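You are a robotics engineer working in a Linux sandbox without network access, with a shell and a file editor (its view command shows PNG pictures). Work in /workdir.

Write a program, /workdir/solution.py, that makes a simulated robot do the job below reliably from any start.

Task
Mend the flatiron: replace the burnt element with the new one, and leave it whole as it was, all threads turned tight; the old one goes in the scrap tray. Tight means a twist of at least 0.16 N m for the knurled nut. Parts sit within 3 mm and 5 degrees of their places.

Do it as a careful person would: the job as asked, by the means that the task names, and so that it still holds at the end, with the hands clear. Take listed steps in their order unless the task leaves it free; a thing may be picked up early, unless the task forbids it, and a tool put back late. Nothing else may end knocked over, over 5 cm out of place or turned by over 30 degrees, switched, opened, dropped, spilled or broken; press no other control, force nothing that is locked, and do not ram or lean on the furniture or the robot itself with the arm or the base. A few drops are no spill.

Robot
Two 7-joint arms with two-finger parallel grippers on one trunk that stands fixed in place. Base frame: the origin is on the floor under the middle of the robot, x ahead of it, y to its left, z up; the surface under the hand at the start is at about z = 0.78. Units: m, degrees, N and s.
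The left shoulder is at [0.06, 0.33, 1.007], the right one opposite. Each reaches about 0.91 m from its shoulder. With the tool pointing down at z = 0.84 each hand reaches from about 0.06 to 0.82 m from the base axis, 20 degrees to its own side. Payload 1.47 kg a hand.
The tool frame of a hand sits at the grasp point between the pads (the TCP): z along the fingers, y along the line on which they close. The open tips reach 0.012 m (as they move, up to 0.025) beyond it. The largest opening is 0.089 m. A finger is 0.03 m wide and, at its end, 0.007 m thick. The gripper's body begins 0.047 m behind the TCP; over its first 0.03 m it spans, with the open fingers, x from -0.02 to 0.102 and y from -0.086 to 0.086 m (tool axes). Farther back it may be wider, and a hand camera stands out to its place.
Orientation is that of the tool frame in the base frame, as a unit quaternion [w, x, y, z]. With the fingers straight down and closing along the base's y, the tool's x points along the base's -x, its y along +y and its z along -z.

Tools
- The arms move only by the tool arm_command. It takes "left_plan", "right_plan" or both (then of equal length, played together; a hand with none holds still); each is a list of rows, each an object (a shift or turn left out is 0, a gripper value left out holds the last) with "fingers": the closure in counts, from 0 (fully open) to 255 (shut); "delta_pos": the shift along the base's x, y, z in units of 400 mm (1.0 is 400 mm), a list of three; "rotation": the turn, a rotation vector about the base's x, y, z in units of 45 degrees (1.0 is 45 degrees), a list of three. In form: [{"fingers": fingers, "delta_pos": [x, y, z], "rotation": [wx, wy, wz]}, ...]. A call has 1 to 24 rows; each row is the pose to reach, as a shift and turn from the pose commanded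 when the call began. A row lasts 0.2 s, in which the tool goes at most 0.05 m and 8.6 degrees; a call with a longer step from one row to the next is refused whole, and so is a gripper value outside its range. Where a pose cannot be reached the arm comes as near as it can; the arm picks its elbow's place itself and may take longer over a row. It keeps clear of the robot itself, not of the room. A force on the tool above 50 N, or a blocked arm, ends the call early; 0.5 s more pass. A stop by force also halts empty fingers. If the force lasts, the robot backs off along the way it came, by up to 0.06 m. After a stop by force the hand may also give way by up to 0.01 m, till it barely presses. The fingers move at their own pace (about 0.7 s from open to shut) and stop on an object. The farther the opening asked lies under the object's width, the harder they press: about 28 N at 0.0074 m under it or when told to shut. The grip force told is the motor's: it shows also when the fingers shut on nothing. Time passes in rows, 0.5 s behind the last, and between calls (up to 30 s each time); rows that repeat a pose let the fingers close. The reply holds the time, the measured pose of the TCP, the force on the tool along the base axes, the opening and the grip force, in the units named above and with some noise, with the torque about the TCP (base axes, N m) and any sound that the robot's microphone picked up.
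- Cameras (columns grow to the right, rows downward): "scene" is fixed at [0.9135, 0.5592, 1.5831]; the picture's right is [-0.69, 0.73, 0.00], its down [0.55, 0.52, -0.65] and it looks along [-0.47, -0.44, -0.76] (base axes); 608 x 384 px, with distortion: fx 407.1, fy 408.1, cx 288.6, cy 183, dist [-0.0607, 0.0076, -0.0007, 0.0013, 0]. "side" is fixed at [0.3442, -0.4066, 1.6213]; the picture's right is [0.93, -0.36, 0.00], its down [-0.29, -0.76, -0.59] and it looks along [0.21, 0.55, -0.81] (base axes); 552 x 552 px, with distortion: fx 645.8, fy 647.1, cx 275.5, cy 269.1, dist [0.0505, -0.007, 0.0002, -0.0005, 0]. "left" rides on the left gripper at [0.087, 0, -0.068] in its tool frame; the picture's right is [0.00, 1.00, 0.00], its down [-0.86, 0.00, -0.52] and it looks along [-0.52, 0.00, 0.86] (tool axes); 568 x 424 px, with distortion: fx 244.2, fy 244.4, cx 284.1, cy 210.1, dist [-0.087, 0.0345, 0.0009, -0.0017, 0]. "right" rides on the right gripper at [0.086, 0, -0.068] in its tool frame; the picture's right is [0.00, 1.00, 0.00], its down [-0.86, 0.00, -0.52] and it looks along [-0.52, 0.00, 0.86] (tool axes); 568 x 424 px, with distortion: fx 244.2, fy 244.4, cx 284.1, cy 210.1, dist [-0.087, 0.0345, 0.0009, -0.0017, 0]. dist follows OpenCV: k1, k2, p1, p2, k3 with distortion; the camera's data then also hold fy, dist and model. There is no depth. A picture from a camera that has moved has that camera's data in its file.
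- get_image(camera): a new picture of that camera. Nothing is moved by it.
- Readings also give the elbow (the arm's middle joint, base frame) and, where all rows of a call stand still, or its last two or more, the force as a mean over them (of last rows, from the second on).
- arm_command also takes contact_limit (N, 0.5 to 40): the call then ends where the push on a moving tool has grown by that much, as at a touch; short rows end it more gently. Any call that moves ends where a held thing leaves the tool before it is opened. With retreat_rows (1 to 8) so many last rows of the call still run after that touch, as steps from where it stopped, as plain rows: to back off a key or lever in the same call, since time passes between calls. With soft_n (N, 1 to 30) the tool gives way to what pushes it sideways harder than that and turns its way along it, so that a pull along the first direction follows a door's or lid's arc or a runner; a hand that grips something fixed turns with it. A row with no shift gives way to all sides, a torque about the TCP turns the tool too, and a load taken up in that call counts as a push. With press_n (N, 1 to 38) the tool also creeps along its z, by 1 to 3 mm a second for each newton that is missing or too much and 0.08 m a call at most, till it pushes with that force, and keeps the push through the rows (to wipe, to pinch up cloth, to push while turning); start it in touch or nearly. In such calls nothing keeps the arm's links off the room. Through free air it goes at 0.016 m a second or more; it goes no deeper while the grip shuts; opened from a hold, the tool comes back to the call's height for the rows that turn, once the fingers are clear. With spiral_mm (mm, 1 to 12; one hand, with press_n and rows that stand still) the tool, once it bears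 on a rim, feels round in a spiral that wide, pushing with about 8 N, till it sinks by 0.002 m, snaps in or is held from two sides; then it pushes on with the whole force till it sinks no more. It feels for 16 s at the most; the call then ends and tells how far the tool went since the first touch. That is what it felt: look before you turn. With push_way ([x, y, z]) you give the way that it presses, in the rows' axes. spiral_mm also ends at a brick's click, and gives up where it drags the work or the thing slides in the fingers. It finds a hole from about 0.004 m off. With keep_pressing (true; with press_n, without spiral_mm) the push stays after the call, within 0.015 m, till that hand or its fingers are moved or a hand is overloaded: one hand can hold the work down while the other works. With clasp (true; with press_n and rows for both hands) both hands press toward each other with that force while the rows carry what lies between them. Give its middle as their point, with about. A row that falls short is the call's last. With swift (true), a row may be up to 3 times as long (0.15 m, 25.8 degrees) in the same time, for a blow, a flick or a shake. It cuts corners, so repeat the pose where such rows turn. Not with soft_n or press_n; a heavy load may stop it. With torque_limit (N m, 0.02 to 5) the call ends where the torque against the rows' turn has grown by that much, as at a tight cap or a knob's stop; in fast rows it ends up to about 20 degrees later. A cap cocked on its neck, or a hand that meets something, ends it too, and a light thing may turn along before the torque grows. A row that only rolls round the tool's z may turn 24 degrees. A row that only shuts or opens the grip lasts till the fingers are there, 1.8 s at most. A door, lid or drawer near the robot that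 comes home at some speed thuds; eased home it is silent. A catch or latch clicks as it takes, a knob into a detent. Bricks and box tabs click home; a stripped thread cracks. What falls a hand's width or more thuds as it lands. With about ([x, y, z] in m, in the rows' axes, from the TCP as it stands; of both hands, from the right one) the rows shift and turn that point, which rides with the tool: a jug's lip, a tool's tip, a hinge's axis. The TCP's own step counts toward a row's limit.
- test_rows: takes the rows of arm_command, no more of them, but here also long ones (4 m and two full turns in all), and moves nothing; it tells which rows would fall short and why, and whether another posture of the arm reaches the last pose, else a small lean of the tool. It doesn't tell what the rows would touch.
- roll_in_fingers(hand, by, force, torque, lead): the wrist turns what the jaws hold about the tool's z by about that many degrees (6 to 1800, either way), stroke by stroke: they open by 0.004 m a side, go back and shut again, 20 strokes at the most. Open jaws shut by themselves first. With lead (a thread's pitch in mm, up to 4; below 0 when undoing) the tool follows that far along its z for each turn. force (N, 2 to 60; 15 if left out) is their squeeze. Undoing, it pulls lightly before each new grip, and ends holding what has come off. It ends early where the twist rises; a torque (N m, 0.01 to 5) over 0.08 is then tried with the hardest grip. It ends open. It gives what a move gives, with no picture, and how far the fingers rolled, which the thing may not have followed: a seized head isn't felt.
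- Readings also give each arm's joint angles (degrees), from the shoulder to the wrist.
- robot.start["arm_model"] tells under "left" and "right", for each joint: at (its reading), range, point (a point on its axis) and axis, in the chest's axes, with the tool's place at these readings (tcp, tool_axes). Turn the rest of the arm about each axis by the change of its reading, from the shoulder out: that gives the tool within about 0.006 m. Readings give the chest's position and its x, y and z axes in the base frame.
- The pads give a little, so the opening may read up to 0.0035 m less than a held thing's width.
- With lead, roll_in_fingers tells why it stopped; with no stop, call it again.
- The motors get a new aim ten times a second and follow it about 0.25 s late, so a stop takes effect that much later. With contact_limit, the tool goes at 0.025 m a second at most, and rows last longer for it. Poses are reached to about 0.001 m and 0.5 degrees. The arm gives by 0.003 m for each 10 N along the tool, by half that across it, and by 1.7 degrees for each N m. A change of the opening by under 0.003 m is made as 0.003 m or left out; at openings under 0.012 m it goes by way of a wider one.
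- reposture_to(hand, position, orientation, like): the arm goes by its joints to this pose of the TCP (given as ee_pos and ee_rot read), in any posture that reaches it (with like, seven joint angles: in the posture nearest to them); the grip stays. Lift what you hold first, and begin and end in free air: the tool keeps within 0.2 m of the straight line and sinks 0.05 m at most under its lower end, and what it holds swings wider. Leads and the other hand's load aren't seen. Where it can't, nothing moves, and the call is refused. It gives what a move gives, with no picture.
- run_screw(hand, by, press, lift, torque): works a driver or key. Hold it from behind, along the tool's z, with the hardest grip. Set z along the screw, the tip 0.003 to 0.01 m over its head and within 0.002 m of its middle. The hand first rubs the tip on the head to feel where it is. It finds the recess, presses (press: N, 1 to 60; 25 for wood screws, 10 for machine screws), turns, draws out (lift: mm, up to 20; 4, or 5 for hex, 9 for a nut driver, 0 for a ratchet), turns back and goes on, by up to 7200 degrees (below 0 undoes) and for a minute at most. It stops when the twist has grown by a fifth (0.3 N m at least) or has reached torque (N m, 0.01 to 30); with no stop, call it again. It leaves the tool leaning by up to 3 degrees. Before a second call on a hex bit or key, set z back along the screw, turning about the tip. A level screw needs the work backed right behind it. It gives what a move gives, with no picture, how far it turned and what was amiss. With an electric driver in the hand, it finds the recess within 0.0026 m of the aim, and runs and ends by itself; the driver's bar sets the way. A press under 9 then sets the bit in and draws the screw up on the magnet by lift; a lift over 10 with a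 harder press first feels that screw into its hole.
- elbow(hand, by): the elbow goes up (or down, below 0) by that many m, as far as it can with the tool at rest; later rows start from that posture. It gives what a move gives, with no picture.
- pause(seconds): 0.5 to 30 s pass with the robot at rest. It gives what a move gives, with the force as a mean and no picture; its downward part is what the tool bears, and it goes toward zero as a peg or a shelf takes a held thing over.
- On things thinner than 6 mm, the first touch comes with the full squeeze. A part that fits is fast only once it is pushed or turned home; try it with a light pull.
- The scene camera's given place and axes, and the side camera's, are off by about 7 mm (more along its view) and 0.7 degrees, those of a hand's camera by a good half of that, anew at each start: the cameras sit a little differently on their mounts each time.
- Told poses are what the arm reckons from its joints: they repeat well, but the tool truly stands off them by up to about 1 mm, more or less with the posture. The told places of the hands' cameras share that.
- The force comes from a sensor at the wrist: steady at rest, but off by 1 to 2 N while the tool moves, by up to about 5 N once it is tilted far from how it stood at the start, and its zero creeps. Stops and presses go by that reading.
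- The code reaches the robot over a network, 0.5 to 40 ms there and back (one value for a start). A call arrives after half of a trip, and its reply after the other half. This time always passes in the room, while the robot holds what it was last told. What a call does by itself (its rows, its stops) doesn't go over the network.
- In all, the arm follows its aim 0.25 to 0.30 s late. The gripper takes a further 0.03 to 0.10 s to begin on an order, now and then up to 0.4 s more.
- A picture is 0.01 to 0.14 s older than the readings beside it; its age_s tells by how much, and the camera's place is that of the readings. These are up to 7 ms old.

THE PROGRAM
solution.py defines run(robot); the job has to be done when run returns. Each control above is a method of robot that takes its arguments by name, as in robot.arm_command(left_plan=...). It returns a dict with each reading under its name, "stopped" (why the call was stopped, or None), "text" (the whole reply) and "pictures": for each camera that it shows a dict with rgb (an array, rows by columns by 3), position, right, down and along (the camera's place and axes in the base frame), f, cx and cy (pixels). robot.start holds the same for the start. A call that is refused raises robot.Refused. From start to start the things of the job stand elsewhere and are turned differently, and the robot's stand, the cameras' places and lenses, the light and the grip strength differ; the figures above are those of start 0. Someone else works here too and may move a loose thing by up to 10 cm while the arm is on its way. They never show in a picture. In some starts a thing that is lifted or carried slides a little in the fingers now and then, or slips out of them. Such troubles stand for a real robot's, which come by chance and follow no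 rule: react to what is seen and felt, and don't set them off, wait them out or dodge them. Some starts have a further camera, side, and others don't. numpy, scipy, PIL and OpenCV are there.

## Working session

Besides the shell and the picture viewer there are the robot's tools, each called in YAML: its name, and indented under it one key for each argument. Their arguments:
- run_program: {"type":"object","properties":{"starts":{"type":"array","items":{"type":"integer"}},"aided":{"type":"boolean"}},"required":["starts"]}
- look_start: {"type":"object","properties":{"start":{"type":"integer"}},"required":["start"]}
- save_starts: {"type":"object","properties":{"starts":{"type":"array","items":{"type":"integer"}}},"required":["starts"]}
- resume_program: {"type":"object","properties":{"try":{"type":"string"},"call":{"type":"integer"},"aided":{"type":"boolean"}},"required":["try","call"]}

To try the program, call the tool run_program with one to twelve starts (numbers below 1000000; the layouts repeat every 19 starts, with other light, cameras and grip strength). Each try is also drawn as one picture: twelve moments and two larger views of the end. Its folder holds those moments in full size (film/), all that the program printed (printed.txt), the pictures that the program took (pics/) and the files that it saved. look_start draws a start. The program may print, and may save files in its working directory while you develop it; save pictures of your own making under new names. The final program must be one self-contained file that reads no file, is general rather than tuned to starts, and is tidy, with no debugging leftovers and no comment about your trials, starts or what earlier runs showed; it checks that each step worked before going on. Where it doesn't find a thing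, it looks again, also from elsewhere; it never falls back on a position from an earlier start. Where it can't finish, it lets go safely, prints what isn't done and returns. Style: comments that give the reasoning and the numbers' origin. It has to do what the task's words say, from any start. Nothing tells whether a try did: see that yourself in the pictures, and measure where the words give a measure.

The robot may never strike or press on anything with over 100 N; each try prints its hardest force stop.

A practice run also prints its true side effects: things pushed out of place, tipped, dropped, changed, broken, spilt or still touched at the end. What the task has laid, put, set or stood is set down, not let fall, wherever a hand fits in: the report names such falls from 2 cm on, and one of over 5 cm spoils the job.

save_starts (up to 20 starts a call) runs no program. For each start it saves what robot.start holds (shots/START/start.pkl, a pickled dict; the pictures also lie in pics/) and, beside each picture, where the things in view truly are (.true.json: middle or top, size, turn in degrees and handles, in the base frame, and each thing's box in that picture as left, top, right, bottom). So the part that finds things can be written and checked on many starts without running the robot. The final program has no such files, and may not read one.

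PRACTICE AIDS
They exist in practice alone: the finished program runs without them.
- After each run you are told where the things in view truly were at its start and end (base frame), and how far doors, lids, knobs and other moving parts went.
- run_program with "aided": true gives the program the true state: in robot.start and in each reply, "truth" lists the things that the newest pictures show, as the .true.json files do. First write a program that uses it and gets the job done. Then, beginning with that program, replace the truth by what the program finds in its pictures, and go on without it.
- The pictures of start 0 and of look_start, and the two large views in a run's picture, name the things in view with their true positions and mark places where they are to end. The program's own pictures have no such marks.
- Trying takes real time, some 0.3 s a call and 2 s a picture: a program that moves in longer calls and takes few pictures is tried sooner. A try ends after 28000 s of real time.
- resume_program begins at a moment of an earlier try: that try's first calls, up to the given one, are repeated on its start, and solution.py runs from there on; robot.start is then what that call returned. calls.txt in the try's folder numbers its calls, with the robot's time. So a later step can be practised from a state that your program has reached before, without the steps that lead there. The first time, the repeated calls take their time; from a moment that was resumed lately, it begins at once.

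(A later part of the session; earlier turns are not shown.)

```bash
cd /workdir; cat src/g_job.py
```

```text
# ---------------------------------------------------------------- the job

CLEAR = CARRY + TIPS + 3 * MM        # the empty hand travels this high
HIGH = CLEAR + 35 * MM               # from here the finger tips pass the studs even in a sagging swing
GAPE = 55 * MM                       # 8 mm a side round the widest grip, the hood's dial
NUT_SEAT = 104 * MM
THREAD = 6.1 * MM                    # a nut's way from tight to free, at 1 mm a turn
STROKE = 2 * ROLL_END
LEAD = STROKE / 360 * MM
TIGHT = 0.21                         # N m: 0.16 is asked, and the reading is good to 0.03

# Where holes are tried round the studs, nearest first: a honeycomb as fine as their play.
AIMS = sorted((np.array([i + j / 2, j * 0.866]) * 1.3 * MM for i in range(-2, 3) for j in range(-2, 3)
               if abs(i + j) <= 2), key=lambda aim: norm(aim * [1, 1.1]))

SURE, LIKELY = 0.5, 0.3              # scores of a fit: beyond doubt; enough if nothing fits better
UPRIGHT = (3, 3, 0.5, 0.5, 0.5, 3)   # doubts (see Thing) for what stands on a level top
ASKEW = (6, 6, 8, 8, 6, 4)           # and for what may lie across something
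IN_HAND = (3, 0.5, 3, 0.7, 4, 1)     # the pads centre a part, but let it slide and nod


def leaned(pose, pitch=0, roll=0):
    """A hand's pose leaned about the finger tips, and raised so that their corners go no lower."""
    lift = 11 * MM * abs(np.sin(np.radians(pitch)))
    return pose @ shift(0, 0, lift - TIPS) @ turn(roll * X) @ turn(pitch * Y) @ shift(0, 0, TIPS)


class Part(Thing):
    """Something to grip. In mm: its seat on the base (x, z), the TCP's place on it (x, z), its
    width there, how far above its underside the holes begin, and how far it droops when held.
    `lean` is the hand's pitch in that grip, and `weight` is in N."""

    def __init__(self, shape, seat, grip, width, hole_height=0, lean=0, droop=0, weight=1.5):
        super().__init__(shape, np.eye(4), UPRIGHT)
        self.seat = shift(seat[0] * MM, 0, seat[1] * MM)
        self.width, self.droop, self.weight = width * MM, droop * MM, weight
        self.holes = level([(x, 0) for x in ((0,) if shape is NUT else STUDS)], hole_height) * MM
        self.spot = None
        place = shift(grip[0] * MM, 0, grip[1] * MM)
        self.grip = self.usual = leaned(place, lean)
        # Further grips, for a part that lies awkwardly: turned, leaned, and for a nut also off the
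        # pads' middle (mm, pitch). A lean of 60 degrees lets a thing on its side be set upright.
        ways = [(0, 0), (0, -15), (0, 15), (0, -30), (0, 30)]
        if shape is NUT:
            ways = [(0, 0), (7, 0), (0, -15), (7, 15), (5, -30), (5, -60)]
        self.grips = [self.usual] + [leaned(place @ turn(yaw * Z) @ shift(off * MM * X), pitch) for off, pitch in ways
                                     for yaw in range(0, 360, 15 if shape in (NUT, HOOD) else 180)]
        if shape is HANDLE:  # by the front post, with one finger under the bar
            self.grips += [leaned(flat(50 * MM, 0, 35.5 * MM, yaw) @ shift(5 * MM * X), -60) for yaw in (90, -90)]

    @property
    def carry_height(self):
        return CARRY + max(self.grip[2, 3], self.usual[2, 3]) + self.droop

    def hand_above(self, pose):
        """Where the hand carries the part, level, over this pose."""
        hand = turn(yaw_of(pose) * Z) @ self.grip
        hand[:3, 3] = *(pose @ self.grip)[:2, 3], self.carry_height
        return hand

    def lies_at(self, pose, within):
        return norm(carry(self.pose, self.holes) - carry(pose, self.holes)).max() < within


class Job:
    def __init__(self, robot):
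        self.robot, self.hand = robot, Hand(robot, "left")
        self.nuts = [Part(NUT, (x, NUT_SEAT / MM), (0, 27.5), 25.4) for x in STUDS]
        for nut in self.nuts:
            nut.doubt = (3, 3, 0.5, 0.5, 0.5, 0)
        self.handle = Part(HANDLE, (0, 34), (0, 74), 23.9)
        self.hood = Part(HOOD, (0, 8), (0, 54), 37.2, hole_height=24)
        self.plate = Part(PLATE, (0, 10.5), (0, 34.5), 12.7, weight=5)
        self.covers = [self.handle, self.hood, self.plate]
        # An element is held by its terminal block, so its nose droops. The wrist leans back, to
        # clear the rear stud; more for the burnt one, so that the arm reaches farther into the tray.
        self.burnt = Part(BURNT, (0, 8), (-79, 30), 34.1, lean=-18, droop=12)
        self.new = Part(NEW, (0, 8), (-81, 30), 34.1, lean=-5, droop=12)
        self.new.doubt = ASKEW
        self.iron = Part(BASE, (0, 0), (0, 108), 23.9)
        self.iron.doubt = (3, 3, 0.2, 0, 0, 2)
        self.mat, self.tray = (Thing(shape, np.eye(4), (5, 5, 0.2, 0, 0, 3)) for shape in (MAT, TRAY))
        self.stack, self.aside = [], [self.new]
        self.restack([self.burnt, self.plate, self.hood, self.handle, *self.nuts])
        self.held = self.hold = None  # the part in the hand, and its pose there
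        self.table = None
        self.taken = []     # spots that proved not to be free
        self.blocked = []   # poses of the hand at which a grip failed
        self.moved = False  # whether anything has moved since the spots were planned
        self.sides = cycle((0, 30, -30))

    def restack(self, stack):
        """Note what is on the base now, and make the iron's model to match."""
        self.aside = [part for part in dict.fromkeys(self.aside + self.stack) if part not in stack]
        self.stack = stack
        self.iron.shape = Shape("iron").add(BASE, np.eye(4))
        for part in stack[stack.index(self.hood) if self.hood in stack else 0:]:
            self.iron.shape.add(part.shape, part.seat)

    def unstack(self, part):
        self.restack([other for other in self.stack if other is not part])

    def seat_of(self, part):
        return self.iron.pose @ part.seat

    def around(self, thing):
        """The things that may hide some of this one."""
        return [other for other in (self.iron, *self.aside) if other is not thing]

    def may_lie(self, thing, pose):
        """Several parts share one outline, so a loose one is not sought where another lies."""
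        return thing not in self.aside or all(norm((pose - other.pose)[:3, 3]) > 22 * MM
                                              for other in self.around(thing))

    # ---- looking

    def survey(self, turned=0):
        """Two views of the whole work area, from over the table's edge."""
        views = []
        for y in (0.42, 0.08):
            self.travel(flat(0.45, y, 1.10, 180 + turned))
            views.append(self.hand.look())
        return views

    def circle(self, point, rolls):
        """Views of a place from several sides, with the camera short of the clutter."""
        x, y, views = min(point[0], self.table.back - 0.08) if self.table else point[0], point[1], []
        for roll in rolls:
            self.travel(flat(x, y, 0.99, self.hand.bearing((x, y)) + roll), spare=0.04)
            views.append(self.hand.look())
        return views

    def match(self, thing, guesses, views, least, doubt=None, reach=4 * MM):
        """Fit a thing from these guesses, and take the pose if it scores at least this much."""
        others = self.around(thing)
        found = best_fit(thing.shape, guesses, doubt or thing.doubt, views, others, reach,
                         partial(self.may_lie, thing))
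        if self.table and thing in self.aside and thing is not self.held:
            # One view tells heights poorly. What lies nearly flat lies flat, on the table or the mat.
            ground = self.table.at(self.table.heights([self.mat]), found.pose[:3, 3])
            if found.score and tilt_of(found.pose) < 4 and found.pose[2, 3] < ground + 2.5 * MM:
                pose = flat(*found.pose[:2, 3], ground, yaw_of(found.pose))
                found = best_fit(thing.shape, [pose], (3, 3, 0, 0, 0, thing.doubt[5]), views, others, reach)
        if found.score < least or found.seen < 20:
            return False
        thing.pose = found.pose
        return True

    def scan(self, thing, views, area=WORK_AREA, least=LIKELY, dropped=False):
        """Find a thing anywhere in an area of the table. A dropped part may also lie on something
        flat or on the hood, hang on the studs, or have fallen over."""
        doubt, guesses = thing.doubt, [thing.pose]
        lies = [(0, {self.iron: 4, self.tray: 0, self.mat: 0, self.new: 15}.get(thing, 2))]  # roll, height (mm)
        if dropped:
            doubt = ASKEW[:5] + (4 * (thing.shape is not NUT),)
            guesses.append(at_height(thing.pose, SOLE + STUD_TIP - thing.holes[0, 2]))
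            lies = [(0, 2), (0, 16), (0, 38)] + [(90, 14), (-90, 14)] * (thing.shape in (NUT, HANDLE))
        for roll, z in lies:
            shape = Shape(thing.shape.name).add(thing.shape, turn(roll * X))
            yaws = [yaw_of(thing.pose)] if thing.shape is NUT and not roll else range(0, 360, 6)
            places = search(shape, views, area, TABLE + z * MM, 5, yaws)
            guesses += [place @ turn(roll * X) for place in places if self.may_lie(thing, place)][:3]
        return self.match(thing, guesses, views, least, doubt, 6 * MM)

    def calibrate(self):
        """Find the iron, and from it and its mat, seen from five sides, how the camera truly sits."""
        for turned in (0, 25, -20):
            self.hand.lens.error = np.eye(4)
            views = self.survey(turned)
            for thing, z in ((self.iron, SOLE), (self.mat, TABLE)):
                guesses = search(thing.shape, views, WORK_AREA, z)
                rough = best_fit(thing.shape, guesses, (8, 8, 3, 0, 0, 4), views, reach=8 * MM).pose
                thing.pose = flat(*rough[:2, 3], z, yaw_of(rough))
            close = self.circle(self.iron.pose[:3, 3], (-90, 25, 140))
            views += close
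            mount = (3, 3, 5, 0.5, 0.5, 0.5)
            fit([self.mat], views, 10 * MM, [self.iron], mount)
            # The iron looks much alike either way round, so both ways are fitted to the end.
            area, yaws = square(self.iron.pose, 0.03), yaw_of(self.iron.pose) + np.arange(-12, 13, 3)
            ways = [best_fit(self.iron.shape, search(self.iron.shape, close, area, SOLE, 2, yaws + way),
                             self.iron.doubt, close, reach=3 * MM) for way in (0, 180)]
            self.iron.pose = max(ways, key=lambda way: way.score).pose
            fit([self.iron, self.mat], views, 2 * MM, lens_doubt=mount)
            if self.iron.score > LIKELY and self.mat.score > SURE:
                return views
        raise Trouble("the iron was not found")

    def hunt(self, thing):
        """Look for a thing that is not where it was: near there first, then everywhere, and each
        time from other sides."""
        side, dropped = next(self.sides), thing in self.aside
        views = self.circle(thing.pose[:3, 3], np.array([-110, 10, 130]) + side)
        if not (self.scan(thing, views, square(thing.pose, 0.14), SURE, dropped)
                or self.scan(thing, views + self.survey(side), WORK_AREA, LIKELY, dropped)):
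            raise Trouble(f"the {thing.shape.name} was not found")

    def viewpoint(self, thing):
        """From above its grip; for what has none in reach, with the camera looking outward."""
        if isinstance(thing, Part):
            pose = thing.pose @ (self.choose_grip(thing) if thing in self.aside else thing.usual)
            pose = flat(*pose[:2, 3], CLEAR, yaw_of(pose))
            if self.hand.spare(pose) > -0.04:
                return pose
        return flat(*thing.pose[:2, 3], 0.99, self.hand.bearing(thing.pose[:3, 3]) + 140)

    def find(self, thing):
        """Go over a thing and take its pose afresh, since anything may have been moved."""
        if thing in self.stack:
            thing = self.iron
        before = thing.pose
        for _ in range(4):
            start = thing.pose
            self.travel(self.viewpoint(thing))
            views = [self.hand.look()]
            if not (self.match(thing, [start], views, SURE) or self.scan(thing, views, square(start, 0.12))):
                self.hunt(thing)
            elif thing.off(start) < 15 * MM:
                break
        else:
            raise Trouble(f"the {thing.shape.name} could not be made out")
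        for part in self.stack:
            part.pose = self.seat_of(part)
        if thing.off(before) > 15 * MM:
            self.moved, self.taken = True, []
            if thing is self.iron:
                self.scan(self.mat, views, square(self.mat.pose, 0.12))

    def measure_hold(self):
        """Find how the held part sits in the fingers; returns the view, or None if it can't be told."""
        part, view = self.held, self.hand.look()
        part.pose = view.hand @ self.hold
        doubt = {NUT: (3, 0.5, 3, 0.3, 3, 0), HOOD: (2, 0.5, 3, 0.7, 4, 4)}.get(part.shape, IN_HAND)
        if not self.match(part, [part.pose], [view], 0.3, doubt):
            return None
        self.hold = inv(view.hand) @ part.pose
        return view

    # ---- moving parts

    def travel(self, target, spare=SPARE):
        """Go to a pose above the studs, or as near to it as the arm reaches."""
        hand = self.hand
        target = hand.nearest(target, spare)
        offset, spin = step_between(hand.aim, target)
        if self.held in (self.new, self.burnt):
            sides = [hand.roll_at(pose) + hand.bearing(pose[:3, 3]) > 0 for pose in (hand.aim, target)]
            if sides[0] != sides[1] and norm(spin) > 20:
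                # The long nose swings out toward the clutter at the back, so turn near the table's edge.
                x, y, z = (hand.aim + target)[:3, 3] / 2
                hand.steer(shift(min(x, self.table.back - 0.19), y, z) @ turn_of(self.held.grip))
        elif not self.held and (norm(offset) > 0.06 or norm(spin) > 20):
            if hand.aim[2, 3] < HIGH - 2 * MM:
                hand.slide(hand.nearest(at_height(hand.aim, HIGH)))
            hand.swing(hand.nearest(at_height(target, max(HIGH, target[2, 3]))))
        offset, spin = step_between(hand.aim, target)
        if norm(offset) > 0.3 * MM or norm(spin) > 0.3:
            hand.steer(target)

    def descend(self, pose, touch=4):
        """Come down to a pose, feeling all the way; tells whether the hand got there."""
        hand = self.hand
        straight_down = norm((hand.aim - pose)[:2, 3]) < 4 * MM
        if straight_down or hand.slide(hand.nearest(stepped(pose, 0.03 * Z), 0), touch):
            hand.slide(pose, touch)
        return norm((hand.pose - pose)[:3, 3]) < 2.5 * MM

    def choose_grip(self, part):
        """The handiest grip for a part as it lies: in reach, clear of the things about it, best
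        also of whatever else is on the table, and unlike those that have failed."""
        table, poses = self.table, part.pose @ np.array(part.grips)
        wide = table.heights([*self.around(part), self.tray], 8 * MM)
        wide[~table.bare & (wide <= TABLE)] = TABLE + 16 * MM  # the element's rest is this high
        farthest = np.array([carry(pose, UNDERSIDE)[:, 0].max() for pose in poses])
< truncated lines 275-309 >
...jam and lift the iron."""
        hand = self.hand
        if height - hand.aim[2, 3] < 2 * MM:
            return
        at_studs = norm((hand.pose - self.iron.pose)[:2, 3]) < 0.1
        free = height if at_studs else min(height, hand.aim[2, 3] + 0.03)
        for _ in range(6):
            if hand.slide(at_height(hand.aim, free), self.held and self.held.weight + 5):
                break
            hand.rise(-3 * MM, touch=3)  # ease off, so that the next pull is reckoned from nothing again
        else:
            hand.sink(TABLE, 4)
            raise Slipped("it jammed on the way up, and was put back")
        if height - hand.aim[2, 3] > 2 * MM:
            hand.slide(hand.nearest(at_height(hand.aim, height)))

    def pick(self, part):
        seated = part.lies_at(self.seat_of(part), 1 * MM)
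        grip = part.usual if seated else self.choose_grip(part)
        if seated and part in self.nuts:
            self.unscrew(part)
        else:
            self.travel(at_height(part.pose @ grip, CLEAR))
            self.grasp(part, part.pose @ grip)
        if part is self.new and not seated and grip is part.usual:
            part.spot = part.pose  # where it can be laid back for a fresh grip
        self.held, self.hold, part.grip = part, inv(grip), grip
        self.hand.empty = part.width - 5 * MM
        self.unstack(part)
        self.lift(part.carry_height)

    def bring_over(self, goal, place):
        """Carry the held part over its place (a function) at a thing that may be moved meanwhile."""
        for _ in range(3):
            self.travel(self.held.hand_above(place()))
            self.hand.raise_elbow()
            view, before = self.measure_hold(), goal.pose
            if view is None:
                raise Trouble("it hangs too crookedly in the fingers")
            in_sight = goal.edges(view, self.around(goal))[4].sum() > 40
            if in_sight and not self.match(goal, [before], [view], 0.3):
                self.scan(goal, [view], square(before, 0.12))
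            if goal.off(before) < 8 * MM:  # half hidden, it is not measured better than before
                goal.pose = before
                return place()
            self.moved = True
        raise Trouble(f"the {goal.shape.name} does not stay put")

    def lay(self, pose):
        """Set the held part down at a pose and let go once it rests, unless something is in the way."""
        hand, target = self.hand, pose @ inv(self.hold)
        if self.descend(stepped(target, 5 * MM * Z)):
            hand.sink(target[2, 3] - 8 * MM, 3, step=2 * MM)
        if (hand.pose - target)[2, 3] > 6 * MM:
            self.lift(self.held.carry_height)
            return False
        self.release()
        return True

    def park(self, part):
        for attempt in range(5):
            stale = self.moved and part in self.covers + self.nuts
            if attempt or stale or part.spot is None or part.grip is not part.usual:
                self.plan()
            self.travel(part.hand_above(part.spot))
            self.measure_hold()
            if self.lay(part.spot):
                return
            self.taken.append(Thing(part.shape, part.spot))
        raise Trouble("no free spot was found for it")

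    def parked(self, part):
        return part in self.aside and part.lies_at(part.spot, 12 * MM)

    def scrap_pose(self):
        """The burnt element in the tray, heel toward the arm, tipped sideways if the reach needs it."""
        for tip in sorted(range(-24, 25, 3), key=abs):
            for end in (0, 180):
                pose = self.tray.pose @ flat(0, 0, 4 * MM + 47 * MM * abs(np.sin(np.radians(tip))), end) @ turn(tip * X)
                nose_out = pose[:2, 0] @ (pose[:2, 3] - self.hand.shoulder[:2]) > 0
                if nose_out and self.hand.spare(stepped(pose, 0.03 * Z) @ self.burnt.grip) > SPARE:
                    return pose
        raise Trouble("the scrap tray is out of reach")

    def scrap(self, part):
        part.spot = self.bring_over(self.tray, self.scrap_pose)
        if not self.lay(part.spot):
            raise Trouble("something is in the way")
        part.pose = flat(*part.pose[:2, 3], TABLE + 4 * MM, yaw_of(part.pose))  # it has settled flat

    def scrapped(self, part):
        x, y, z = carry(inv(self.tray.pose) @ part.pose, [8 * MM, 0, 0])
        return part in self.aside and abs(x) < 0.035 and abs(y) < 0.03 and z < 0.014

    def mount(self, part):
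        """Thread the held part onto the studs and lower it to its seat.

        The holes leave 1 mm of play. A miss holds the hand up, or makes the part nod in the
        fingers; then it is measured anew and tried a little to one side."""
        hand, seat = self.hand, self.bring_over(self.iron, partial(self.seat_of, part))
        entry = STUD_TIP - part.holes[0, 2] - part.seat[2, 3]
        depth = 9 * MM if part in self.nuts else 5 * MM  # a nut's chamfer takes in 3 mm of a near miss
        push = 3 if part is self.new else 5

        def height(above_seat):
            return (seat @ inv(self.hold))[2, 3] + above_seat

        for aim in AIMS:
            holes = carry(self.hold, part.holes)
            hand.settle(seat @ shift(*aim, entry + 4 * MM) @ inv(self.hold), touch=3)
            hand.sink(height(entry - depth), push, step=2 * MM)
            if hand.pose[2, 3] < height(entry - 0.55 * depth):
                self.measure_hold()
                if (carry(self.hold, part.holes) - holes)[:, 2].max() < 2.5 * MM:
                    break
            self.lift(height(entry + 5 * MM))
            self.measure_hold()
        else:
            raise Trouble("its holes did not find the studs")
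        if entry > 10 * MM:
            hand.sink(height(5 * MM), 6)
        if hand.pose[2, 3] < height(8 * MM):
            hand.sink(height(-6 * MM), 4, step=2 * MM)
        if abs(hand.pose[2, 3] - height(0)) > 3.5 * MM:
            raise Trouble("it did not come to rest on its seat")
        self.release()
        part.pose = seat
        self.restack(self.stack + [part])

    def mounted(self, part):
        return part in self.stack

    def draw_in(self, part, needed):
        """Shift a part toward the shoulder, if the hand poses `needed` for it are out of reach."""
        hand = self.hand
        way = max(((hand.nearest(pose, SPARE + 3 * MM) - pose)[:3, 3] for pose in needed), key=norm)
        if min(hand.spare(pose) for pose in needed) >= SPARE:
            return False
        leans = sorted(np.ndindex(13, 7), key=lambda k: abs(k[0] - 6) + 3 * abs(k[1] - 3))
        grips = [leaned(part.pose @ part.grip, 5 * (i - 6), 5 * (j - 3)) for i, j in leans]
        grip = next((pose for pose in grips if hand.spare(pose @ shift(0, 0, 0.03)) >= SPARE), None)
        if grip is None:
            raise Trouble(f"the {part.shape.name} is out of reach")
        self.travel(at_height(grip, CLEAR))
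        self.grasp(part, grip)
        hand.rise(8 * MM, step=2 * MM)
        hand.slide(stepped(hand.aim, way), step=5 * MM)
        hand.slide(stepped(grip, way - 2 * MM * Z), step=2 * MM)
        part.pose, self.moved = stepped(part.pose, way), True
        self.release()
        return True

    def bring_iron_near(self):
        for _ in range(3):
            self.find(self.iron)
            if not self.draw_in(self.iron, [part.hand_above(part.pose) for part in self.stack]):
                return
        raise Trouble("the iron is out of reach")

    def transfer(self, part, put, arrived, goal=None):
        """Find, take and put a part, till a fresh look shows that it has arrived."""
        mishap = None
        for _ in range(10):
            try:
                self.free_hand()
                seat = self.seat_of(part)
                if isinstance(mishap, Slipped) and part.lies_at(at_height(seat, part.pose[2, 3]), 15 * MM):
                    part.pose = seat  # it has most likely slid down the studs: the fingers will tell
                else:
                    if mishap and part in self.aside:
                        self.hunt(part)
                    mishap = None
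                    if goal:
                        self.find(goal)
                    if goal is not self.iron or part in self.aside:
                        self.find(part)
                    if arrived(part):
                        return
                    level_part = part in self.aside and part not in self.nuts and tilt_of(part.pose) < 30
                    if level_part and self.draw_in(part, [stepped(part.pose @ part.usual, 0.03 * Z)]):
                        continue
                self.pick(part)
                (put if part.grip is part.usual else self.park)(part)
                mishap = None
            except Trouble as trouble:
                print(f"{part.shape.name}: {trouble}")
                mishap = trouble
                if isinstance(trouble, Slipped):
                    self.unstack(part)
                    self.release()
        raise Trouble(f"the {part.shape.name} could not be put in its place")

    def free_hand(self):
        """Start afresh after a failed step: whatever is still held goes back to its spot."""
        if self.held:
            self.lift(self.held.carry_height)
            self.park(self.held)
        self.release()

    # ---- the nuts

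    def take_nut(self, nut, roll):
        """Grip a nut on its stud, with the wrist at this roll."""
        place = self.seat_of(nut)[:3, 3]
        nut.pose = flat(*place, self.hand.bearing(place) + roll)
        self.travel(at_height(nut.pose, CLEAR))
        self.grasp(nut, nut.pose @ nut.grip)

    def unscrew(self, nut):
        """Turn it off stroke by stroke, following the thread, till a light pull lifts it."""
        hand = self.hand
        self.take_nut(nut, -ROLL_END)
        for _ in range(12):
            hand.roll(STROKE, 0, LEAD * Z)
            nut.seat[2, 3] = min(nut.seat[2, 3] + LEAD, NUT_SEAT + THREAD)
            if nut.seat[2, 3] >= NUT_SEAT + THREAD:
                start = hand.aim
                if hand.rise(10 * MM, touch=6, step=2 * MM):
                    return
                hand.slide(start)
            hand.roll(-STROKE, nut.width + 7 * MM)
        raise Trouble("it does not come off")

    def screw_on(self, nut):
        """Run a nut down till the twist rises, then turn it tight. Tells whether it is home."""
        hand = self.hand
        self.take_nut(nut, ROLL_END)
        for _ in range(12):
            sink = min(LEAD, nut.seat[2, 3] - NUT_SEAT)
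            free = hand.roll(-STROKE, 0, -sink * Z, torque_limit=0.1)
            nut.seat[2, 3] -= sink
            if not free:
                return nut.seat[2, 3] < NUT_SEAT + 1.5 * MM and self.tighten(nut)
            hand.roll(STROKE, nut.width + 7 * MM)
        return False

    def tighten(self, nut):
        """Turn in small steps, reading the twist at rest. The pads ride over the knurls at about
        the twist that is wanted, so each fresh grip gets its chance."""
        hand = self.hand
        nut.seat[2, 3] = NUT_SEAT
        for _ in range(4):
            hand.roll(max(-90 - hand.roll_at(hand.pose), 10), nut.width + 7 * MM)
            zero = hand.twist
            for _ in range(12):
                hand.roll(-4, 0, pace=2)
                if hand.twist - zero >= TIGHT:
                    return True
        return False

    def fasten(self, nut):
        for _ in range(3):
            self.transfer(nut, self.mount, self.mounted, self.iron)
            try:
                if self.screw_on(nut):
                    self.release()
                    return
            except Trouble as trouble:
                print(f"nut: {trouble}")
            self.transfer(nut, self.park, self.parked)
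        raise Trouble("a nut could not be turned tight")

    # ---- the steps

    def prepare(self):
        """Clear the right hand away, find everything, and choose a spot for each part."""
        idle = Hand(self.robot, "right")
        idle.slide(stepped(idle.pose, np.array([0.30, -0.42, 1.12]) - idle.pose[:3, 3]))
        self.hand.fingers(0)
        views = self.calibrate()
        for thing in (self.tray, self.new):
            if not (self.scan(thing, views[:2]) or self.scan(thing, self.survey(25))):
                raise Trouble(f"the {thing.shape.name} was not found")
        views += self.circle(self.new.pose[:3, 3], (140, -70))
        self.match(self.new, [self.new.pose], views[-2:], SURE, reach=6 * MM)
        self.table = Table(views, self.mat, self.tray, self.new)
        self.release()
        self.bring_iron_near()
        self.plan()

    def plan(self):
        """Choose a spot for the held part, and for each that has yet to come off the iron."""
        lying = [part for part in self.aside if part is not self.held]
        stripping = self.burnt in self.stack
        parts = [part for part in (self.burnt, self.new, self.hood, self.plate, self.handle, *self.nuts)
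                 if part is self.held or (stripping and part in self.stack[1:])]
        needed = [self.seat_of(part) @ part.grip for part in (self.burnt, self.new)]
        needed += [part.pose @ part.grip for part in lying if part is not self.burnt]
        needed += [self.scrap_pose() @ self.burnt.grip] * stripping
        things = [self.mat, self.iron, self.tray, *lying, *self.taken]
        for part, spot in zip(parts, self.table.plan(parts, self.hand, things, self.iron.pose, needed)):
            part.spot = spot
        self.moved = False

    def steps(self):
        return [("finding the things", self.prepare),
                *[(f"taking off the {part.shape.name}", partial(self.transfer, part, self.park, self.parked))
                  for part in self.nuts + self.covers],
                ("scrapping the burnt element", partial(self.transfer, self.burnt, self.scrap, self.scrapped, self.tray)),
                *[(f"fitting the {part.shape.name}", partial(self.transfer, part, self.mount, self.mounted, self.iron))
                  for part in [self.new] + self.covers[::-1]],
                *[("screwing a nut on", partial(self.fasten, nut)) for nut in self.nuts]]

    def withdraw(self):
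        """Set down what is held, or at the worst lower it where it is, and take the hand away."""
        try:
            self.free_hand()
        except Trouble:
            with suppress(Trouble):
                self.hand.rise(-0.2, touch=4)
            self.release()
        self.travel(flat(0.40, 0.36, 1.10, 0))


def run(robot):
    job = Job(robot)
    steps = job.steps()
    try:
        while steps:
            steps[0][1]()
            steps.pop(0)
        print("The flatiron is mended, and the burnt element is in the scrap tray.")
    except (Trouble, robot.Refused) as trouble:
        print(f"Stopped: {trouble}. Not done: {', '.join(name for name, _ in steps)}.")
    with suppress(Trouble, robot.Refused):
        job.withdraw()
```

```bash
cd /workdir; sed -n 262,315p src/g_job.py; echo ------; cat dev/x_drop.py; echo -----; cat dev/x_d1.py; echo ----; cat dev/log.py; cat dev/dv.py; cat dev/lg.sh dev/sm.sh; ls dev
```

```text
        hand = self.hand
        straight_down = norm((hand.aim - pose)[:2, 3]) < 4 * MM
        if straight_down or hand.slide(hand.nearest(stepped(pose, 0.03 * Z), 0), touch):
            hand.slide(pose, touch)
        return norm((hand.pose - pose)[:3, 3]) < 2.5 * MM

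    def choose_grip(self, part):
        """The handiest grip for a part as it lies: in reach, clear of the things about it, best
        also of whatever else is on the table, and unlike those that have failed."""
        table, poses = self.table, part.pose @ np.array(part.grips)
        wide = table.heights([*self.around(part), self.tray], 8 * MM)
        wide[~table.bare & (wide <= TABLE)] = TABLE + 16 * MM  # the element's rest is this high
        farthest = np.array([carry(pose, UNDERSIDE)[:, 0].max() for pose in poses])
        cost = (np.linspace(0, 1, len(poses))
                + 1 * ~table.clears(poses, wide)
                + 20 * np.clip(farthest - table.back - 0.06, 0, 0.1)
                + 4 * ~table.clears(poses, table.heights(self.around(part), 2.5 * MM))
                + 8 * ~self.hand.reaches(shift(0, 0, 0.03) @ poses)
                + 16 * (poses[:, 2, 2] < 0.4))
        cost[0] -= 1  # the usual grip saves setting the part down in between
        for failed in self.blocked:
            cost += 2 * (norm(np.array([carry(pose - failed, UNDERSIDE[::20]) for pose in poses])).mean(1) < 0.02)
        return part.grips[cost.argmin()]

    def grasp(self, part, pose):
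        """Come down on a part and shut the fingers."""
        if self.descend(pose):
            self.hand.fingers(0)
            if abs(self.hand.opening - part.width) < 3 * MM:
                self.blocked = []
                return
        self.blocked.append(pose)
        raise Trouble("the fingers did not get round it")

    def release(self):
        """Open the fingers and rise to where the hand clears the studs."""
        hand, part = self.hand, self.held
        self.held, hand.empty = None, -np.inf
        if part:
            part.pose, part.grip = hand.pose @ self.hold, part.usual
        if abs(hand.opening - GAPE) > 3 * MM:
            hand.fingers(GAPE)
        if part and tilt_of(hand.aim) > 45:  # a finger may be under the handle's bar
            hand.slide(hand.aim @ shift(0, 0, 0.04))
        self.lift(CLEAR)

    def lift(self, height):
        """Rise to a height; slowly near the studs, where a part may jam and lift the iron."""
        hand = self.hand
        if height - hand.aim[2, 3] < 2 * MM:
            return
        at_studs = norm((hand.pose - self.iron.pose)[:2, 3]) < 0.1
        free = height if at_studs else min(height, hand.aim[2, 3] + 0.03)
        for _ in range(6):
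------


# ======== fault injection: drop parts on purpose to exercise the recovery ========
_R = {'rng': None, 'n': {}, 'plan': {}}
_pick0, _lift0 = Job.pick, Job.lift
def _let_go(job, rows=()):
    h = job.hand; h.empty = -np.inf
    try: h.play([(o, STILL, h.counts(GAPE)) for o in rows] or [(STILL, STILL, h.counts(GAPE))] * 2)
    except Slipped: pass
    raise Slipped('INJECTED')
def _put_down(job, part, pose, pitch=0, roll=0, above=0.01):
    h = job.hand
    _lift0(job, part.carry_height); t = pose @ part.usual
    t = h.nearest(t @ shift(0, 0, -0.02) @ turn(roll * X) @ turn(pitch * Y) @ shift(0, 0, 0.02))
    job.travel(at_height(t, part.carry_height)); h.slide(stepped(t, above * Z), touch=4); _let_go(job)
def scenario(job, part, kind):
    rng, h, I = _R['rng'], job.hand, job.iron.pose
    _log('SCENARIO', kind, part.shape.name); _print('SCENARIO', kind, part.shape.name)
    if kind == 'lift':
        room = part.carry_height - h.aim[2, 3]; up = rng.uniform(0.015, max(room, 0.02))
        _lift0(job, h.aim[2, 3] + up); _let_go(job, [0.005 * Z, 0.01 * Z, 0.015 * Z])
    if kind == 'carry':
        _lift0(job, part.carry_height)
        other = part.spot if norm((h.aim - I)[:2, 3]) < 0.09 and part.spot is not None else job.seat_of(part)
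        d = (other @ part.usual - h.aim)[:3, 3] * [1, 1, 0]; f = rng.uniform(0.1, 0.9)
        t = stepped(h.aim, d * f) @ turn(rng.uniform(-1, 1) * (20 if part.shape is NUT else 4) * Y)
        h.steer(h.nearest(t)); w = unit(d) * 0.015; _let_go(job, [w, 2 * w, 3 * w])
    side = np.sign(carry(inv(I), h.shoulder)[1]); out = lambda p: flat(*p, h.bearing(p))
    if kind == 'heel': _put_down(job, part, I @ flat(-0.106, rng.uniform(-.02, .02), 0, 180), 10, 0, 0.02)
    if kind == 'side': _put_down(job, part, I @ flat(rng.uniform(-.05, .0), side * 0.069, 0, side * 90 + (0 if abs(h.roll_at(I @ flat(0, side * .069, 0, side * 90))) < 160 else 25 * side)), 0, 0, 0.025)
    if kind == 'hood': _put_down(job, part, I @ flat(rng.uniform(-.035, -.025), side * 0.034, 0.034, -side * 90), -35, 0, 0.012)
    if kind == 'rim': _put_down(job, part, out(part.spot[:3, 3]) @ turn(rng.uniform(-40, 40) * Z), -68, 0, 0.03)
    if kind == 'topple': _put_down(job, part, part.spot, 0, rng.choice([-28, 28]), 0.012)
    if kind == 'tray': _put_down(job, part, out(carry(job.tray.pose, [rng.uniform(-.08, .08), rng.uniform(-.04, .04), .004])), 0, 0, 0.03)
def pick(self, part):
    if _R['rng'] is None:
        _R['rng'] = np.random.default_rng(int(self.robot.start['pictures']['left']['rgb'].sum())); _R['plan'] = make_plan(self, _R['rng'])
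    todo = _R['plan'].get((part, self.burnt in self.stack or part is self.burnt))
    if todo:
        def lift(job, height):
            Job.lift = _lift0
            if part.grip is not part.usual or (todo[0] in ('heel', 'side', 'hood', 'rim', 'topple', 'tray') and False): return _lift0(job, height)
            scenario(job, part, todo.pop(0))
        Job.lift = lift
    try: _pick0(self, part)
    finally: Job.lift = _lift0
Job.pick = pick
-----
def make_plan(job, rng):
    k = list(rng.permutation(['heel', 'side', 'hood', 'rim', 'carry', 'carry', 'lift', 'rim']))
    return {(job.nuts[0], True): k[:2], (job.nuts[1], True): k[2:4], (job.handle, True): ['topple']}
_steps = Job.steps
Job.steps = lambda self: _steps(self)[:4]
----


# ======== development logging (not part of the final program) ========
import pickle, time, traceback
np.set_printoptions(suppress=True, precision=2, linewidth=220)
_L = open('log.txt', 'w'); _S = {'t': 0, 'n': 0, 'truth': [], 'd': 0, 'job': None}
def _log(*a): print('%6.1f' % _S['t'], '  ' * _S['d'], *a, file=_L, flush=True)
def _ps(T):
    e = Rotation.from_matrix(T[:3, :3]).as_euler('ZYX', degrees=True)
    return '(%.1f %.1f %.1f | %.1f %.1f %.1f)' % (*(T[:3, 3] * 1000), *e)
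_print = print
def print(*a, **k):
    _print(*a, **k)
    if 'file' not in k: _print('%6.1f' % _S['t'], 'PRINT', *a, file=_L, flush=True)
_note = Hand.note
def note(self, r):
    _S['t'] = r['time_s']; self.reply = r
    if r.get('truth') is not None: _S['truth'] = r['truth']['things'] if isinstance(r['truth'], dict) else r['truth']
    aim = getattr(self, 'aim', np.eye(4))
    try: return _note(self, r)
    finally:
        s = self.side
        if not r.get('pictures') or s not in r['pictures']:
            _log('  .', _ps(self.pose), 'lag', ((self.pose - aim)[:3, 3] * 1000).round(1), 'F', np.array(r[s + '_force']), 'tz', self.twist, 'op %.1f' % (self.opening * 1000), r[s + '_grasp_force'],
                 'q', np.array(r[s + '_joint angles']).round().astype(int)[[0, 2, 6]], (self.stopped or '')[:110].replace('(left hand)', ''),
                 *[l for l in r.get('text', '').split('\n') if 'sound' in l or 'heard' in l or 'short' in l])
Hand.note = note
_look = Hand.look
def look(self):
    robot, before, got = self.robot, self.pose, []
    class Spy:
        pause = staticmethod(robot.pause)
        def get_image(_, **k): got.append(robot.get_image(**k)); return got[0]
    self.robot = Spy(); v = _look(self); self.robot = robot; r = got[0]; _S['n'] += 1; v.n = _S['n']
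    if r.get('truth') is not None: _S['truth'] = r['truth']['things'] if isinstance(r['truth'], dict) else r['truth']
    pic = dict(r['pictures'][self.side]); pic['rgb'] = cv2.imencode('.png', pic['rgb'])[1]
    j = _S['job']
    pickle.dump({'pic': pic, 'hand': v.hand, 'told': v.told, 'opening': self.opening, 'truth': _S['truth'], 'lens': self.lens.error, 't': _S['t'],
                 'iron': j.iron.pose, 'stack': [(p.shape.name, p.seat.copy()) for p in j.stack], 'aside': [(p.shape.name, p.pose) for p in j.aside],
                 'held': j.held and (j.held.shape.name, j.hold)}, open('v%03d.pkl' % v.n, 'wb'))
    _log('look', v.n); return v
Hand.look = look
_NAMES = {'iron': ('flatiron base', 9.5, 59), 'hood': ('chrome hood', 9.5, 20), 'handle': ('red flatiron handle', -9.5, 35), 'nut': ('knurled nut', 0, 6),
          'pressure plate': ('plate', 17.5, 10), 'new element': ('new element', 8.5, 8), 'burnt element': ('burnt', 8.5, 8), 'scrap tray': ('scrap tray', 0, 11), 'mat': ('mat', 0, 2)}
def _err(t):
    n, x, z = _NAMES[t.shape.name]; c = carry(t.pose, [x * MM, 0, z * MM])
    T = sorted([u for u in _S['truth'] if n in u['name'] and 'centre' in u], key=lambda u: norm(c - u['centre']))
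    return 'ERR %s yaw %.1f tilt %s' % (((c - T[0]['centre']) * 1000).round(1), wrap(yaw_of(t.pose) - T[0]['yaw']), T[0].get('tilt')) if T else ''
_best = best_fit
def best_fit(shape, guesses, doubt, views, others=(), reach=4 * MM, *a):
    t = _best(shape, guesses, doubt, views, others, reach, *a)
    _log('FIT', t.shape.name, [v.n for v in views], 'g%d score %.2f tone %.2f seen %d' % (len(guesses), t.score, t.tone(views, others), t.seen), _ps(t.pose), _err(t)); return t
def _wrap(name, after=None):
    f = getattr(Job, name)
    def g(self, *a, **k):
        _S['job'] = self
        _log(name.upper(), *[x.shape.name for x in a[:1] if isinstance(x, Thing)]); _S['d'] += 1; c = time.process_time()
        try:
            r = f(self, *a, **k)
            if after: _log('=>', after(self, r), 'cpu %.1f' % (time.process_time() - c))
            return r
        finally: _S['d'] -= 1
    setattr(Job, name, g)
for _n in 'hunt find grasp release pick park mount transfer unscrew fasten withdraw'.split(): _wrap(_n)
_wrap('calibrate', lambda j, r: 'lens %s iron %s %.2f %.2f %s' % (_ps(j.hand.lens.error), _ps(j.iron.pose), j.iron.score, j.mat.score, _err(j.iron)))
_wrap('measure_hold', lambda j, r: 'hold - nominal ' + _ps(j.held.grip @ j.hold))
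_wrap('plan', lambda j, r: 'front %.3f left %.3f ' % (j.table.front, j.table.left) + ' '.join(_ps(p.spot) for p in j.nuts + j.covers))
_cg = Job.choose_grip
def choose_grip(self, part):
    g = _cg(self, part); k = [x is g for x in part.grips].index(True)
    if k: _log('GRIP', k, _ps(g), '->', _ps(part.pose @ g))
    return g
Job.choose_grip = choose_grip
for _n in 'screw_on tighten draw_in lay'.split(): _wrap(_n, lambda j, r: r)
_run = run
def run(robot):
    try: _run(robot)
    except Exception: _log(traceback.format_exc()); _print(traceback.format_exc()[-300:])
    _print('end t', _S['t'], 'pictures', _S['n'])
import pickle,glob,json,time,sys,os
sys.path.insert(0,'/workdir/dev')
for _f in sorted(glob.glob('/workdir/src/[a-g]_*.py')): exec(compile(open(_f).read(),_f,'exec'))
from mont import mont
np.set_printoptions(suppress=True,precision=3,linewidth=200)
def load(f,lens):
    d=pickle.load(open(f if f.endswith('.pkl') else f+'.pkl','rb'))
    H=np.eye(4); H[:3,:3]=d['R']; H[:3,3]=d['pos']; H=H@turn(180*X)
    v=View(d['pic'],told_pose(d['pic']),lens,H,d['opening']); v.truth=d.get('truth'); v.name=f; v.opening=d['opening']
    if isinstance(v.truth,dict): v.truth=v.truth['things']
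    return v
def tr(v,name):
    T=v.truth if hasattr(v,'truth') else v
    return [t for t in T if t['name']==name]
def ps(T):
    e=Rotation.from_matrix(T[:3,:3]).as_euler('ZYX',degrees=True)
    return '(%.2f %.2f %.2f | %.2f %.2f %.2f)'%(*(T[:3,3]*1000),*e)
def draw(v,things,sc=3,others=(),crop=True,pad=20):
    im=cv2.resize(v.image.astype(np.uint8)[...,::-1].copy(),None,fx=sc,fy=sc,interpolation=cv2.INTER_CUBIC); allp=[]
    for t in things:
        p,a,o,k,w=t.edges(v,[*things,*others])
        if not len(p): continue
        off,wd,cl,g=match_edges(v,p,a,o,k,0.4*MM); uv=v.project(p); allp.append(uv)
        for u,d,c in zip(uv,off,cl):
            col=(0,255,0) if abs(d)<0.5 and c>0.3 else (0,255,255) if abs(d)<1.2 and c>0.3 else (0,0,255)
            cv2.circle(im,tuple(np.round(((u+0.5)*sc-0.5)*16).astype(int)),18,col,-1,cv2.LINE_AA,4)
    if crop and allp:
        a=np.concatenate(allp); lo=np.maximum(a.min(0)-pad,0).astype(int)*sc; hi=(a.max(0)+pad).astype(int)*sc
        im=im[lo[1]:hi[1],lo[0]:hi[0]]
    return im
def ortho(v,T,x0,x1,y0,y1,z,res,grid=10):
    # part frame, mm. cols: x, rows: -y
    xs=np.arange(x0,x1,res); ys=np.arange(y1,y0,-res); Xg,Yg=np.meshgrid(xs,ys)
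    P=carry(T,np.stack([Xg,Yg,np.full_like(Xg,z)],-1)*MM)
    im=cv2.remap(v.image,v.project(P).astype(np.float32),None,cv2.INTER_CUBIC).clip(0,255).astype(np.uint8)[...,::-1].copy()
    if grid:
        for x in np.arange(np.ceil(x0/grid)*grid,x1,grid):
            for y in np.arange(np.ceil(y0/grid)*grid,y1,grid):
                cv2.circle(im,(int(round((x-x0)/res)),int(round((y1-y)/res))),3 if x%50==0 and y%50==0 else 1,(255,128,0),-1)
    return im
SH={s.name:s for s in (BASE,PLATE,HOOD,HANDLE,NUT,NEW,BURNT,TRAY,MAT)}
def lv(run,n):
    d=pickle.load(open('/workdir/runs/%s/v%03d.pkl'%(run,n),'rb')); p=dict(d['pic']); p['rgb']=cv2.imdecode(p['rgb'],1)
    lens=Lens(); lens.error=d['lens']; v=View(p,told_pose(p),lens,d['hand'],d['opening']); v.d=d; v.truth=d['truth']; v.n=n
    if 'told' in d: v.told=d['told']
    sh=Shape('iron').add(BASE,np.eye(4)); names=[n for n,_ in d['stack']]
    for n_,seat in d['stack'][names.index('hood') if 'hood' in names else 0:]: sh.add(SH[n_],seat)
    v.iron=Thing(sh,d['iron'],(3,3,.2,0,0,2)); v.aside=[Thing(SH[n_],T,(3,3,.5,.5,.5,3)) for n_,T in d['aside'] if not(d['held'] and n_==d['held'][0] and n_!='nut')]
    v.held=d['held'] and Thing(SH[d['held'][0]],d['hand']@d['held'][1],(3,.5,3,.7,4,1))
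    return v
#!/bin/bash
# lg.sh run t0 t1 : compact log lines
awk -v a=$2 -v b=$3 '$1>=a && $1<=b' /workdir/runs/$1/log.txt | sed -E 's/ +/ /g; s/stopped in row ([0-9]+) : the (force|torque|held).*/STOP\1 \2/; s/\[ /[/g; s/ q \[[^]]*\]//' | cut -c1-${4:-150}
#!/bin/bash
# sm.sh run... : per-run summary of mounts (tries), troubles, hunts
for r in "$@"; do echo "== $r: $(tail -1 /workdir/runs/$r/log.txt | cut -c1-7)s"
awk '/MOUNT/{if(f)printf "%s:%d ",nm,n; f=1;n=-1;nm=$3} /MEASURE_HOLD/{if(f)n++} /RELEASE|PRINT/{if(f)printf "%s:%d ",nm,n; f=0} END{print ""}' /workdir/runs/$r/log.txt
grep -E "PRINT|HUNT|Error|sound|heard|short" /workdir/runs/$r/log.txt | sed -E 's/ +/ /g; s/\. \(.*\]//' | cut -c1-150 | head -12
grep -E "tz" /workdir/runs/$r/log.txt > /dev/null; awk '/TIGHTEN/{f=1;s=""} f&&/ tz /{for(i=1;i<NF;i++)if($i=="tz")s=s" "$(i+1)} f&&/=>/{print "tz" s; f=0}' /workdir/runs/$r/log.txt | cut -c1-170
done
dv.py
e1.py
e2.py
e3.py
e4.py
e5.py
e6.py
e7.py
e8.py
e9.py
ed.py
lg.sh
lib0.py
log.py
mont.py
mv.py
o1.py
s1.py
sc.py
shapefit.py
shapefit2.py
shapefit3.py
sm.sh
smoke.py
src_013
src_016
src_017
src_018
t1.py
t10.py
t11.py
t12.py
t13.py
t2.py
t3.py
t4.py
t5.py
t6.py
t7.py
t8.py
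t9.py
vis0.py
x1.py
x_d1.py
x_drop.py
```

```bash
cd /workdir; cat dev/t11.py dev/t12.py | head -80; cat dev/smoke.py; cat dev/ed.py; nproc; ls runs | tail -30
```

```text
# seat hypothesis: present vs absent
exec(open('/workdir/dev/dv.py').read())
import collections
SEAT={'burnt element':8,'new element':8,'pressure plate':10.5,'hood':8,'handle':34}
R=collections.defaultdict(list)
for run in sys.argv[1:]:
    done=set()
    for f in sorted(glob.glob('runs/%s/v*.pkl'%run)):
        n=int(f[-7:-4]); d=pickle.load(open(f,'rb'))
        if d['held'] or d['t']<70 or norm((d['hand']-d['iron'])[:2,3])>0.02 or d['hand'][2,3]>0.96: continue
        names=[a for a,_ in d['stack']]; key=tuple(names)
        if key in done or 'nut' in names: continue
        done.add(key); v=lv(run,n)
        def test(name,below):
            sh=Shape('iron').add(BASE,np.eye(4))
            for b in below[below.index('hood') if 'hood' in below else 0:]: sh.add(SH[b],shift(0,0,SEAT[b]*MM))
            iron=Thing(sh,d['iron']); seat=d['iron']@shift(0,0,SEAT[name]*MM)
            t=fit([Thing(SH[name],seat,(1,1,.5,.5,.5,1))],[v],2*MM,[iron]); return t.score,t.tone([v],[iron]),t.off(seat)/MM
        if names: R[names[-1],'present on',names[0] if len(names)==2 else ''].append(test(names[-1],names[:-1]))
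        for nxt in {0:['burnt element','new element'],1:['pressure plate'],2:['hood'],3:['handle'],4:[]}[len(names)]:
            R[nxt,'absent',names[0] if len(names)==1 else ''].append(test(nxt,names))
for k in sorted(R):
    a=np.array(R[k]); m=a[:,0]*(0.5+a[:,1]); print(k,len(a),'score %.2f..%.2f tone %.2f..%.2f merit %.2f..%.2f off %.1f..%.1f'%(a[:,0].min(),a[:,0].max(),a[:,1].min(),a[:,1].max(),m.min(),m.max(),a[:,2].min(),a[:,2].max()))
exec(open('/workdir/dev/dv.py').read())
import re
for run in sys.argv[1:]:
    L=open('runs/%s/log.txt'%run).read(); m=re.search(r'front (\S+) left (\S+)',L)
    if not m: continue
    v=lv(run,9); T=[t.pose for t in v.aside if t.shape is NEW][0]; G=T@leaned(shift(-.081,0,.03),-5)
    print(run,m[1],m[2],'new',ps(T),'hand max x - front %.3f'%(carry(G,UNDERSIDE)[:,0].max()-float(m[1])), [ (u['name'],np.round(u['centre'],2).tolist()) for u in v.truth if 'leaf' in u['name'] or 'sheet' in u['name']])
# dry run of the job's logic against a fake robot: ideal motion, fits that always agree
import pickle,sys,os
os.chdir('/tmp'); exec(open('/workdir/solution.py').read().split('# ======== development')[0])
S=int(sys.argv[1]); st=pickle.load(open('/workdir/runs/010_start%d/start.pkl'%S,'rb'))
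pics=[pickle.load(open('/workdir/runs/010_start%d/%s.pkl'%(S,n),'rb')) for n in 's0 s1 c2 c1 c0 e0 e1'.split()]
class R:
    class Refused(Exception): pass
    def __init__(s): s.start=st; s.r=dict(st); s.n=0; s.t=0; s.tw=0
    def rep(s,stop=None): s.r['stopped']=stop; return dict(s.r)
    def elbow(s,hand,by): return s.rep()
    def pause(s,seconds): return s.rep()
    def get_image(s,camera):
        r=s.rep(); d=pics[min(s.n,6)]; r['pictures']={'left':d['pic']}
        if s.n<7:
            H[0].pose[:3,3]=d['pos']
        s.n+=1; return r
    def reposture_to(s,hand,position,orientation,like):
        s.r[hand+'_ee_pos']=position; s.r[hand+'_ee_rot']=orientation; s.t+=2.5; return s.rep()
    def arm_command(s,left_plan=None,right_plan=None,**k):
        h='left' if left_plan else 'right'; P=left_plan or right_plan; assert len(P)<=24
        row=P[-1]; d=np.array(row.get('delta_pos',[0,0,0]))*.4; stop=None
        s.t+=max(.2*len(P),norm(d)/.025 if 'contact_limit' in k else 0)+.5
        z=s.r[h+'_ee_pos'][2]
        if 'contact_limit' in k and z+d[2]<FL[0]-.002: d[2]=FL[0]-z; stop='force'
        if 'torque_limit' in k and abs(d[2])<1e-6: stop='torque'
        s.r[h+'_ee_pos']=np.array(s.r[h+'_ee_pos'])+d; w,x,y,z=s.r[h+'_ee_rot']
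        x,y,z,w=(Rotation.from_rotvec(np.array(row.get('rotation',[0,0,0]))*45,degrees=True)*Rotation.from_quat([x,y,z,w])).as_quat(); s.r[h+'_ee_rot']=[w,x,y,z]
        if 'fingers' in row: s.r['left_opening']=(252.5-row['fingers'])/2820 if row['fingers']<255 else W[0]; s.tw=s.tw+.05 if row['fingers']==255 else 0; s.r['left_ft_torque']=[0,0,s.tw]
        return s.rep(stop)
W=[0]; _g=Job.grasp
def g(self,part,pose): W[0]=part.width; print('  grasp',part.shape.name,'%.0f s'%self.robot.t,'spare %.3f'%self.hand.spare(pose)); _g(self,part,pose)
Job.grasp=g; _m=Job.match
def m(self,thing,guesses,views,*a,**k):
    if self.table is None and len(views)==2 and self.robot.n<=5: return _m(self,thing,guesses,views,*a,**k)
    thing.pose=guesses[0]; return True
Job.match=m
H=[0]; _l=Hand.look
def l(self):
    H[0]=self; v=_l(self)
    if self.robot.n>7: v.hand=self.pose
    return v
Hand.look=l
FL=[0]
def fl(name,z):
    f=getattr(Job,name)
    def g(self,a):
        FL[0]=(z(self,a)@inv(self.hold))[2,3]; r=f(self,a); FL[0]=0; print('    ',name,r); return r
    setattr(Job,name,g)
fl('lay',lambda j,p:p); fl('mount',lambda j,p:j.seat_of(p))
r=R(); run(r); print(r.t,r.n)
def sub(f,a,b):
    f='/workdir/src/'+f if '/' not in f else f
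    s=open(f).read(); assert s.count(a)>=1,(f,a); open(f,'w').write(s.replace(a,b,1))
2
017_start4
017_start5
017_start6
017_start8
017_start9
018_start190
018_start191
018_start197
018_start200
018_start202
018_start203
018_start204
018_start205
018_start206
018_start207
018_start208
018_start211
019_start0
019_start1
019_start11
019_start12
019_start13
019_start14
019_start16
019_start3
019_start4
019_start7
019_start8
019_start9
020_start3
```

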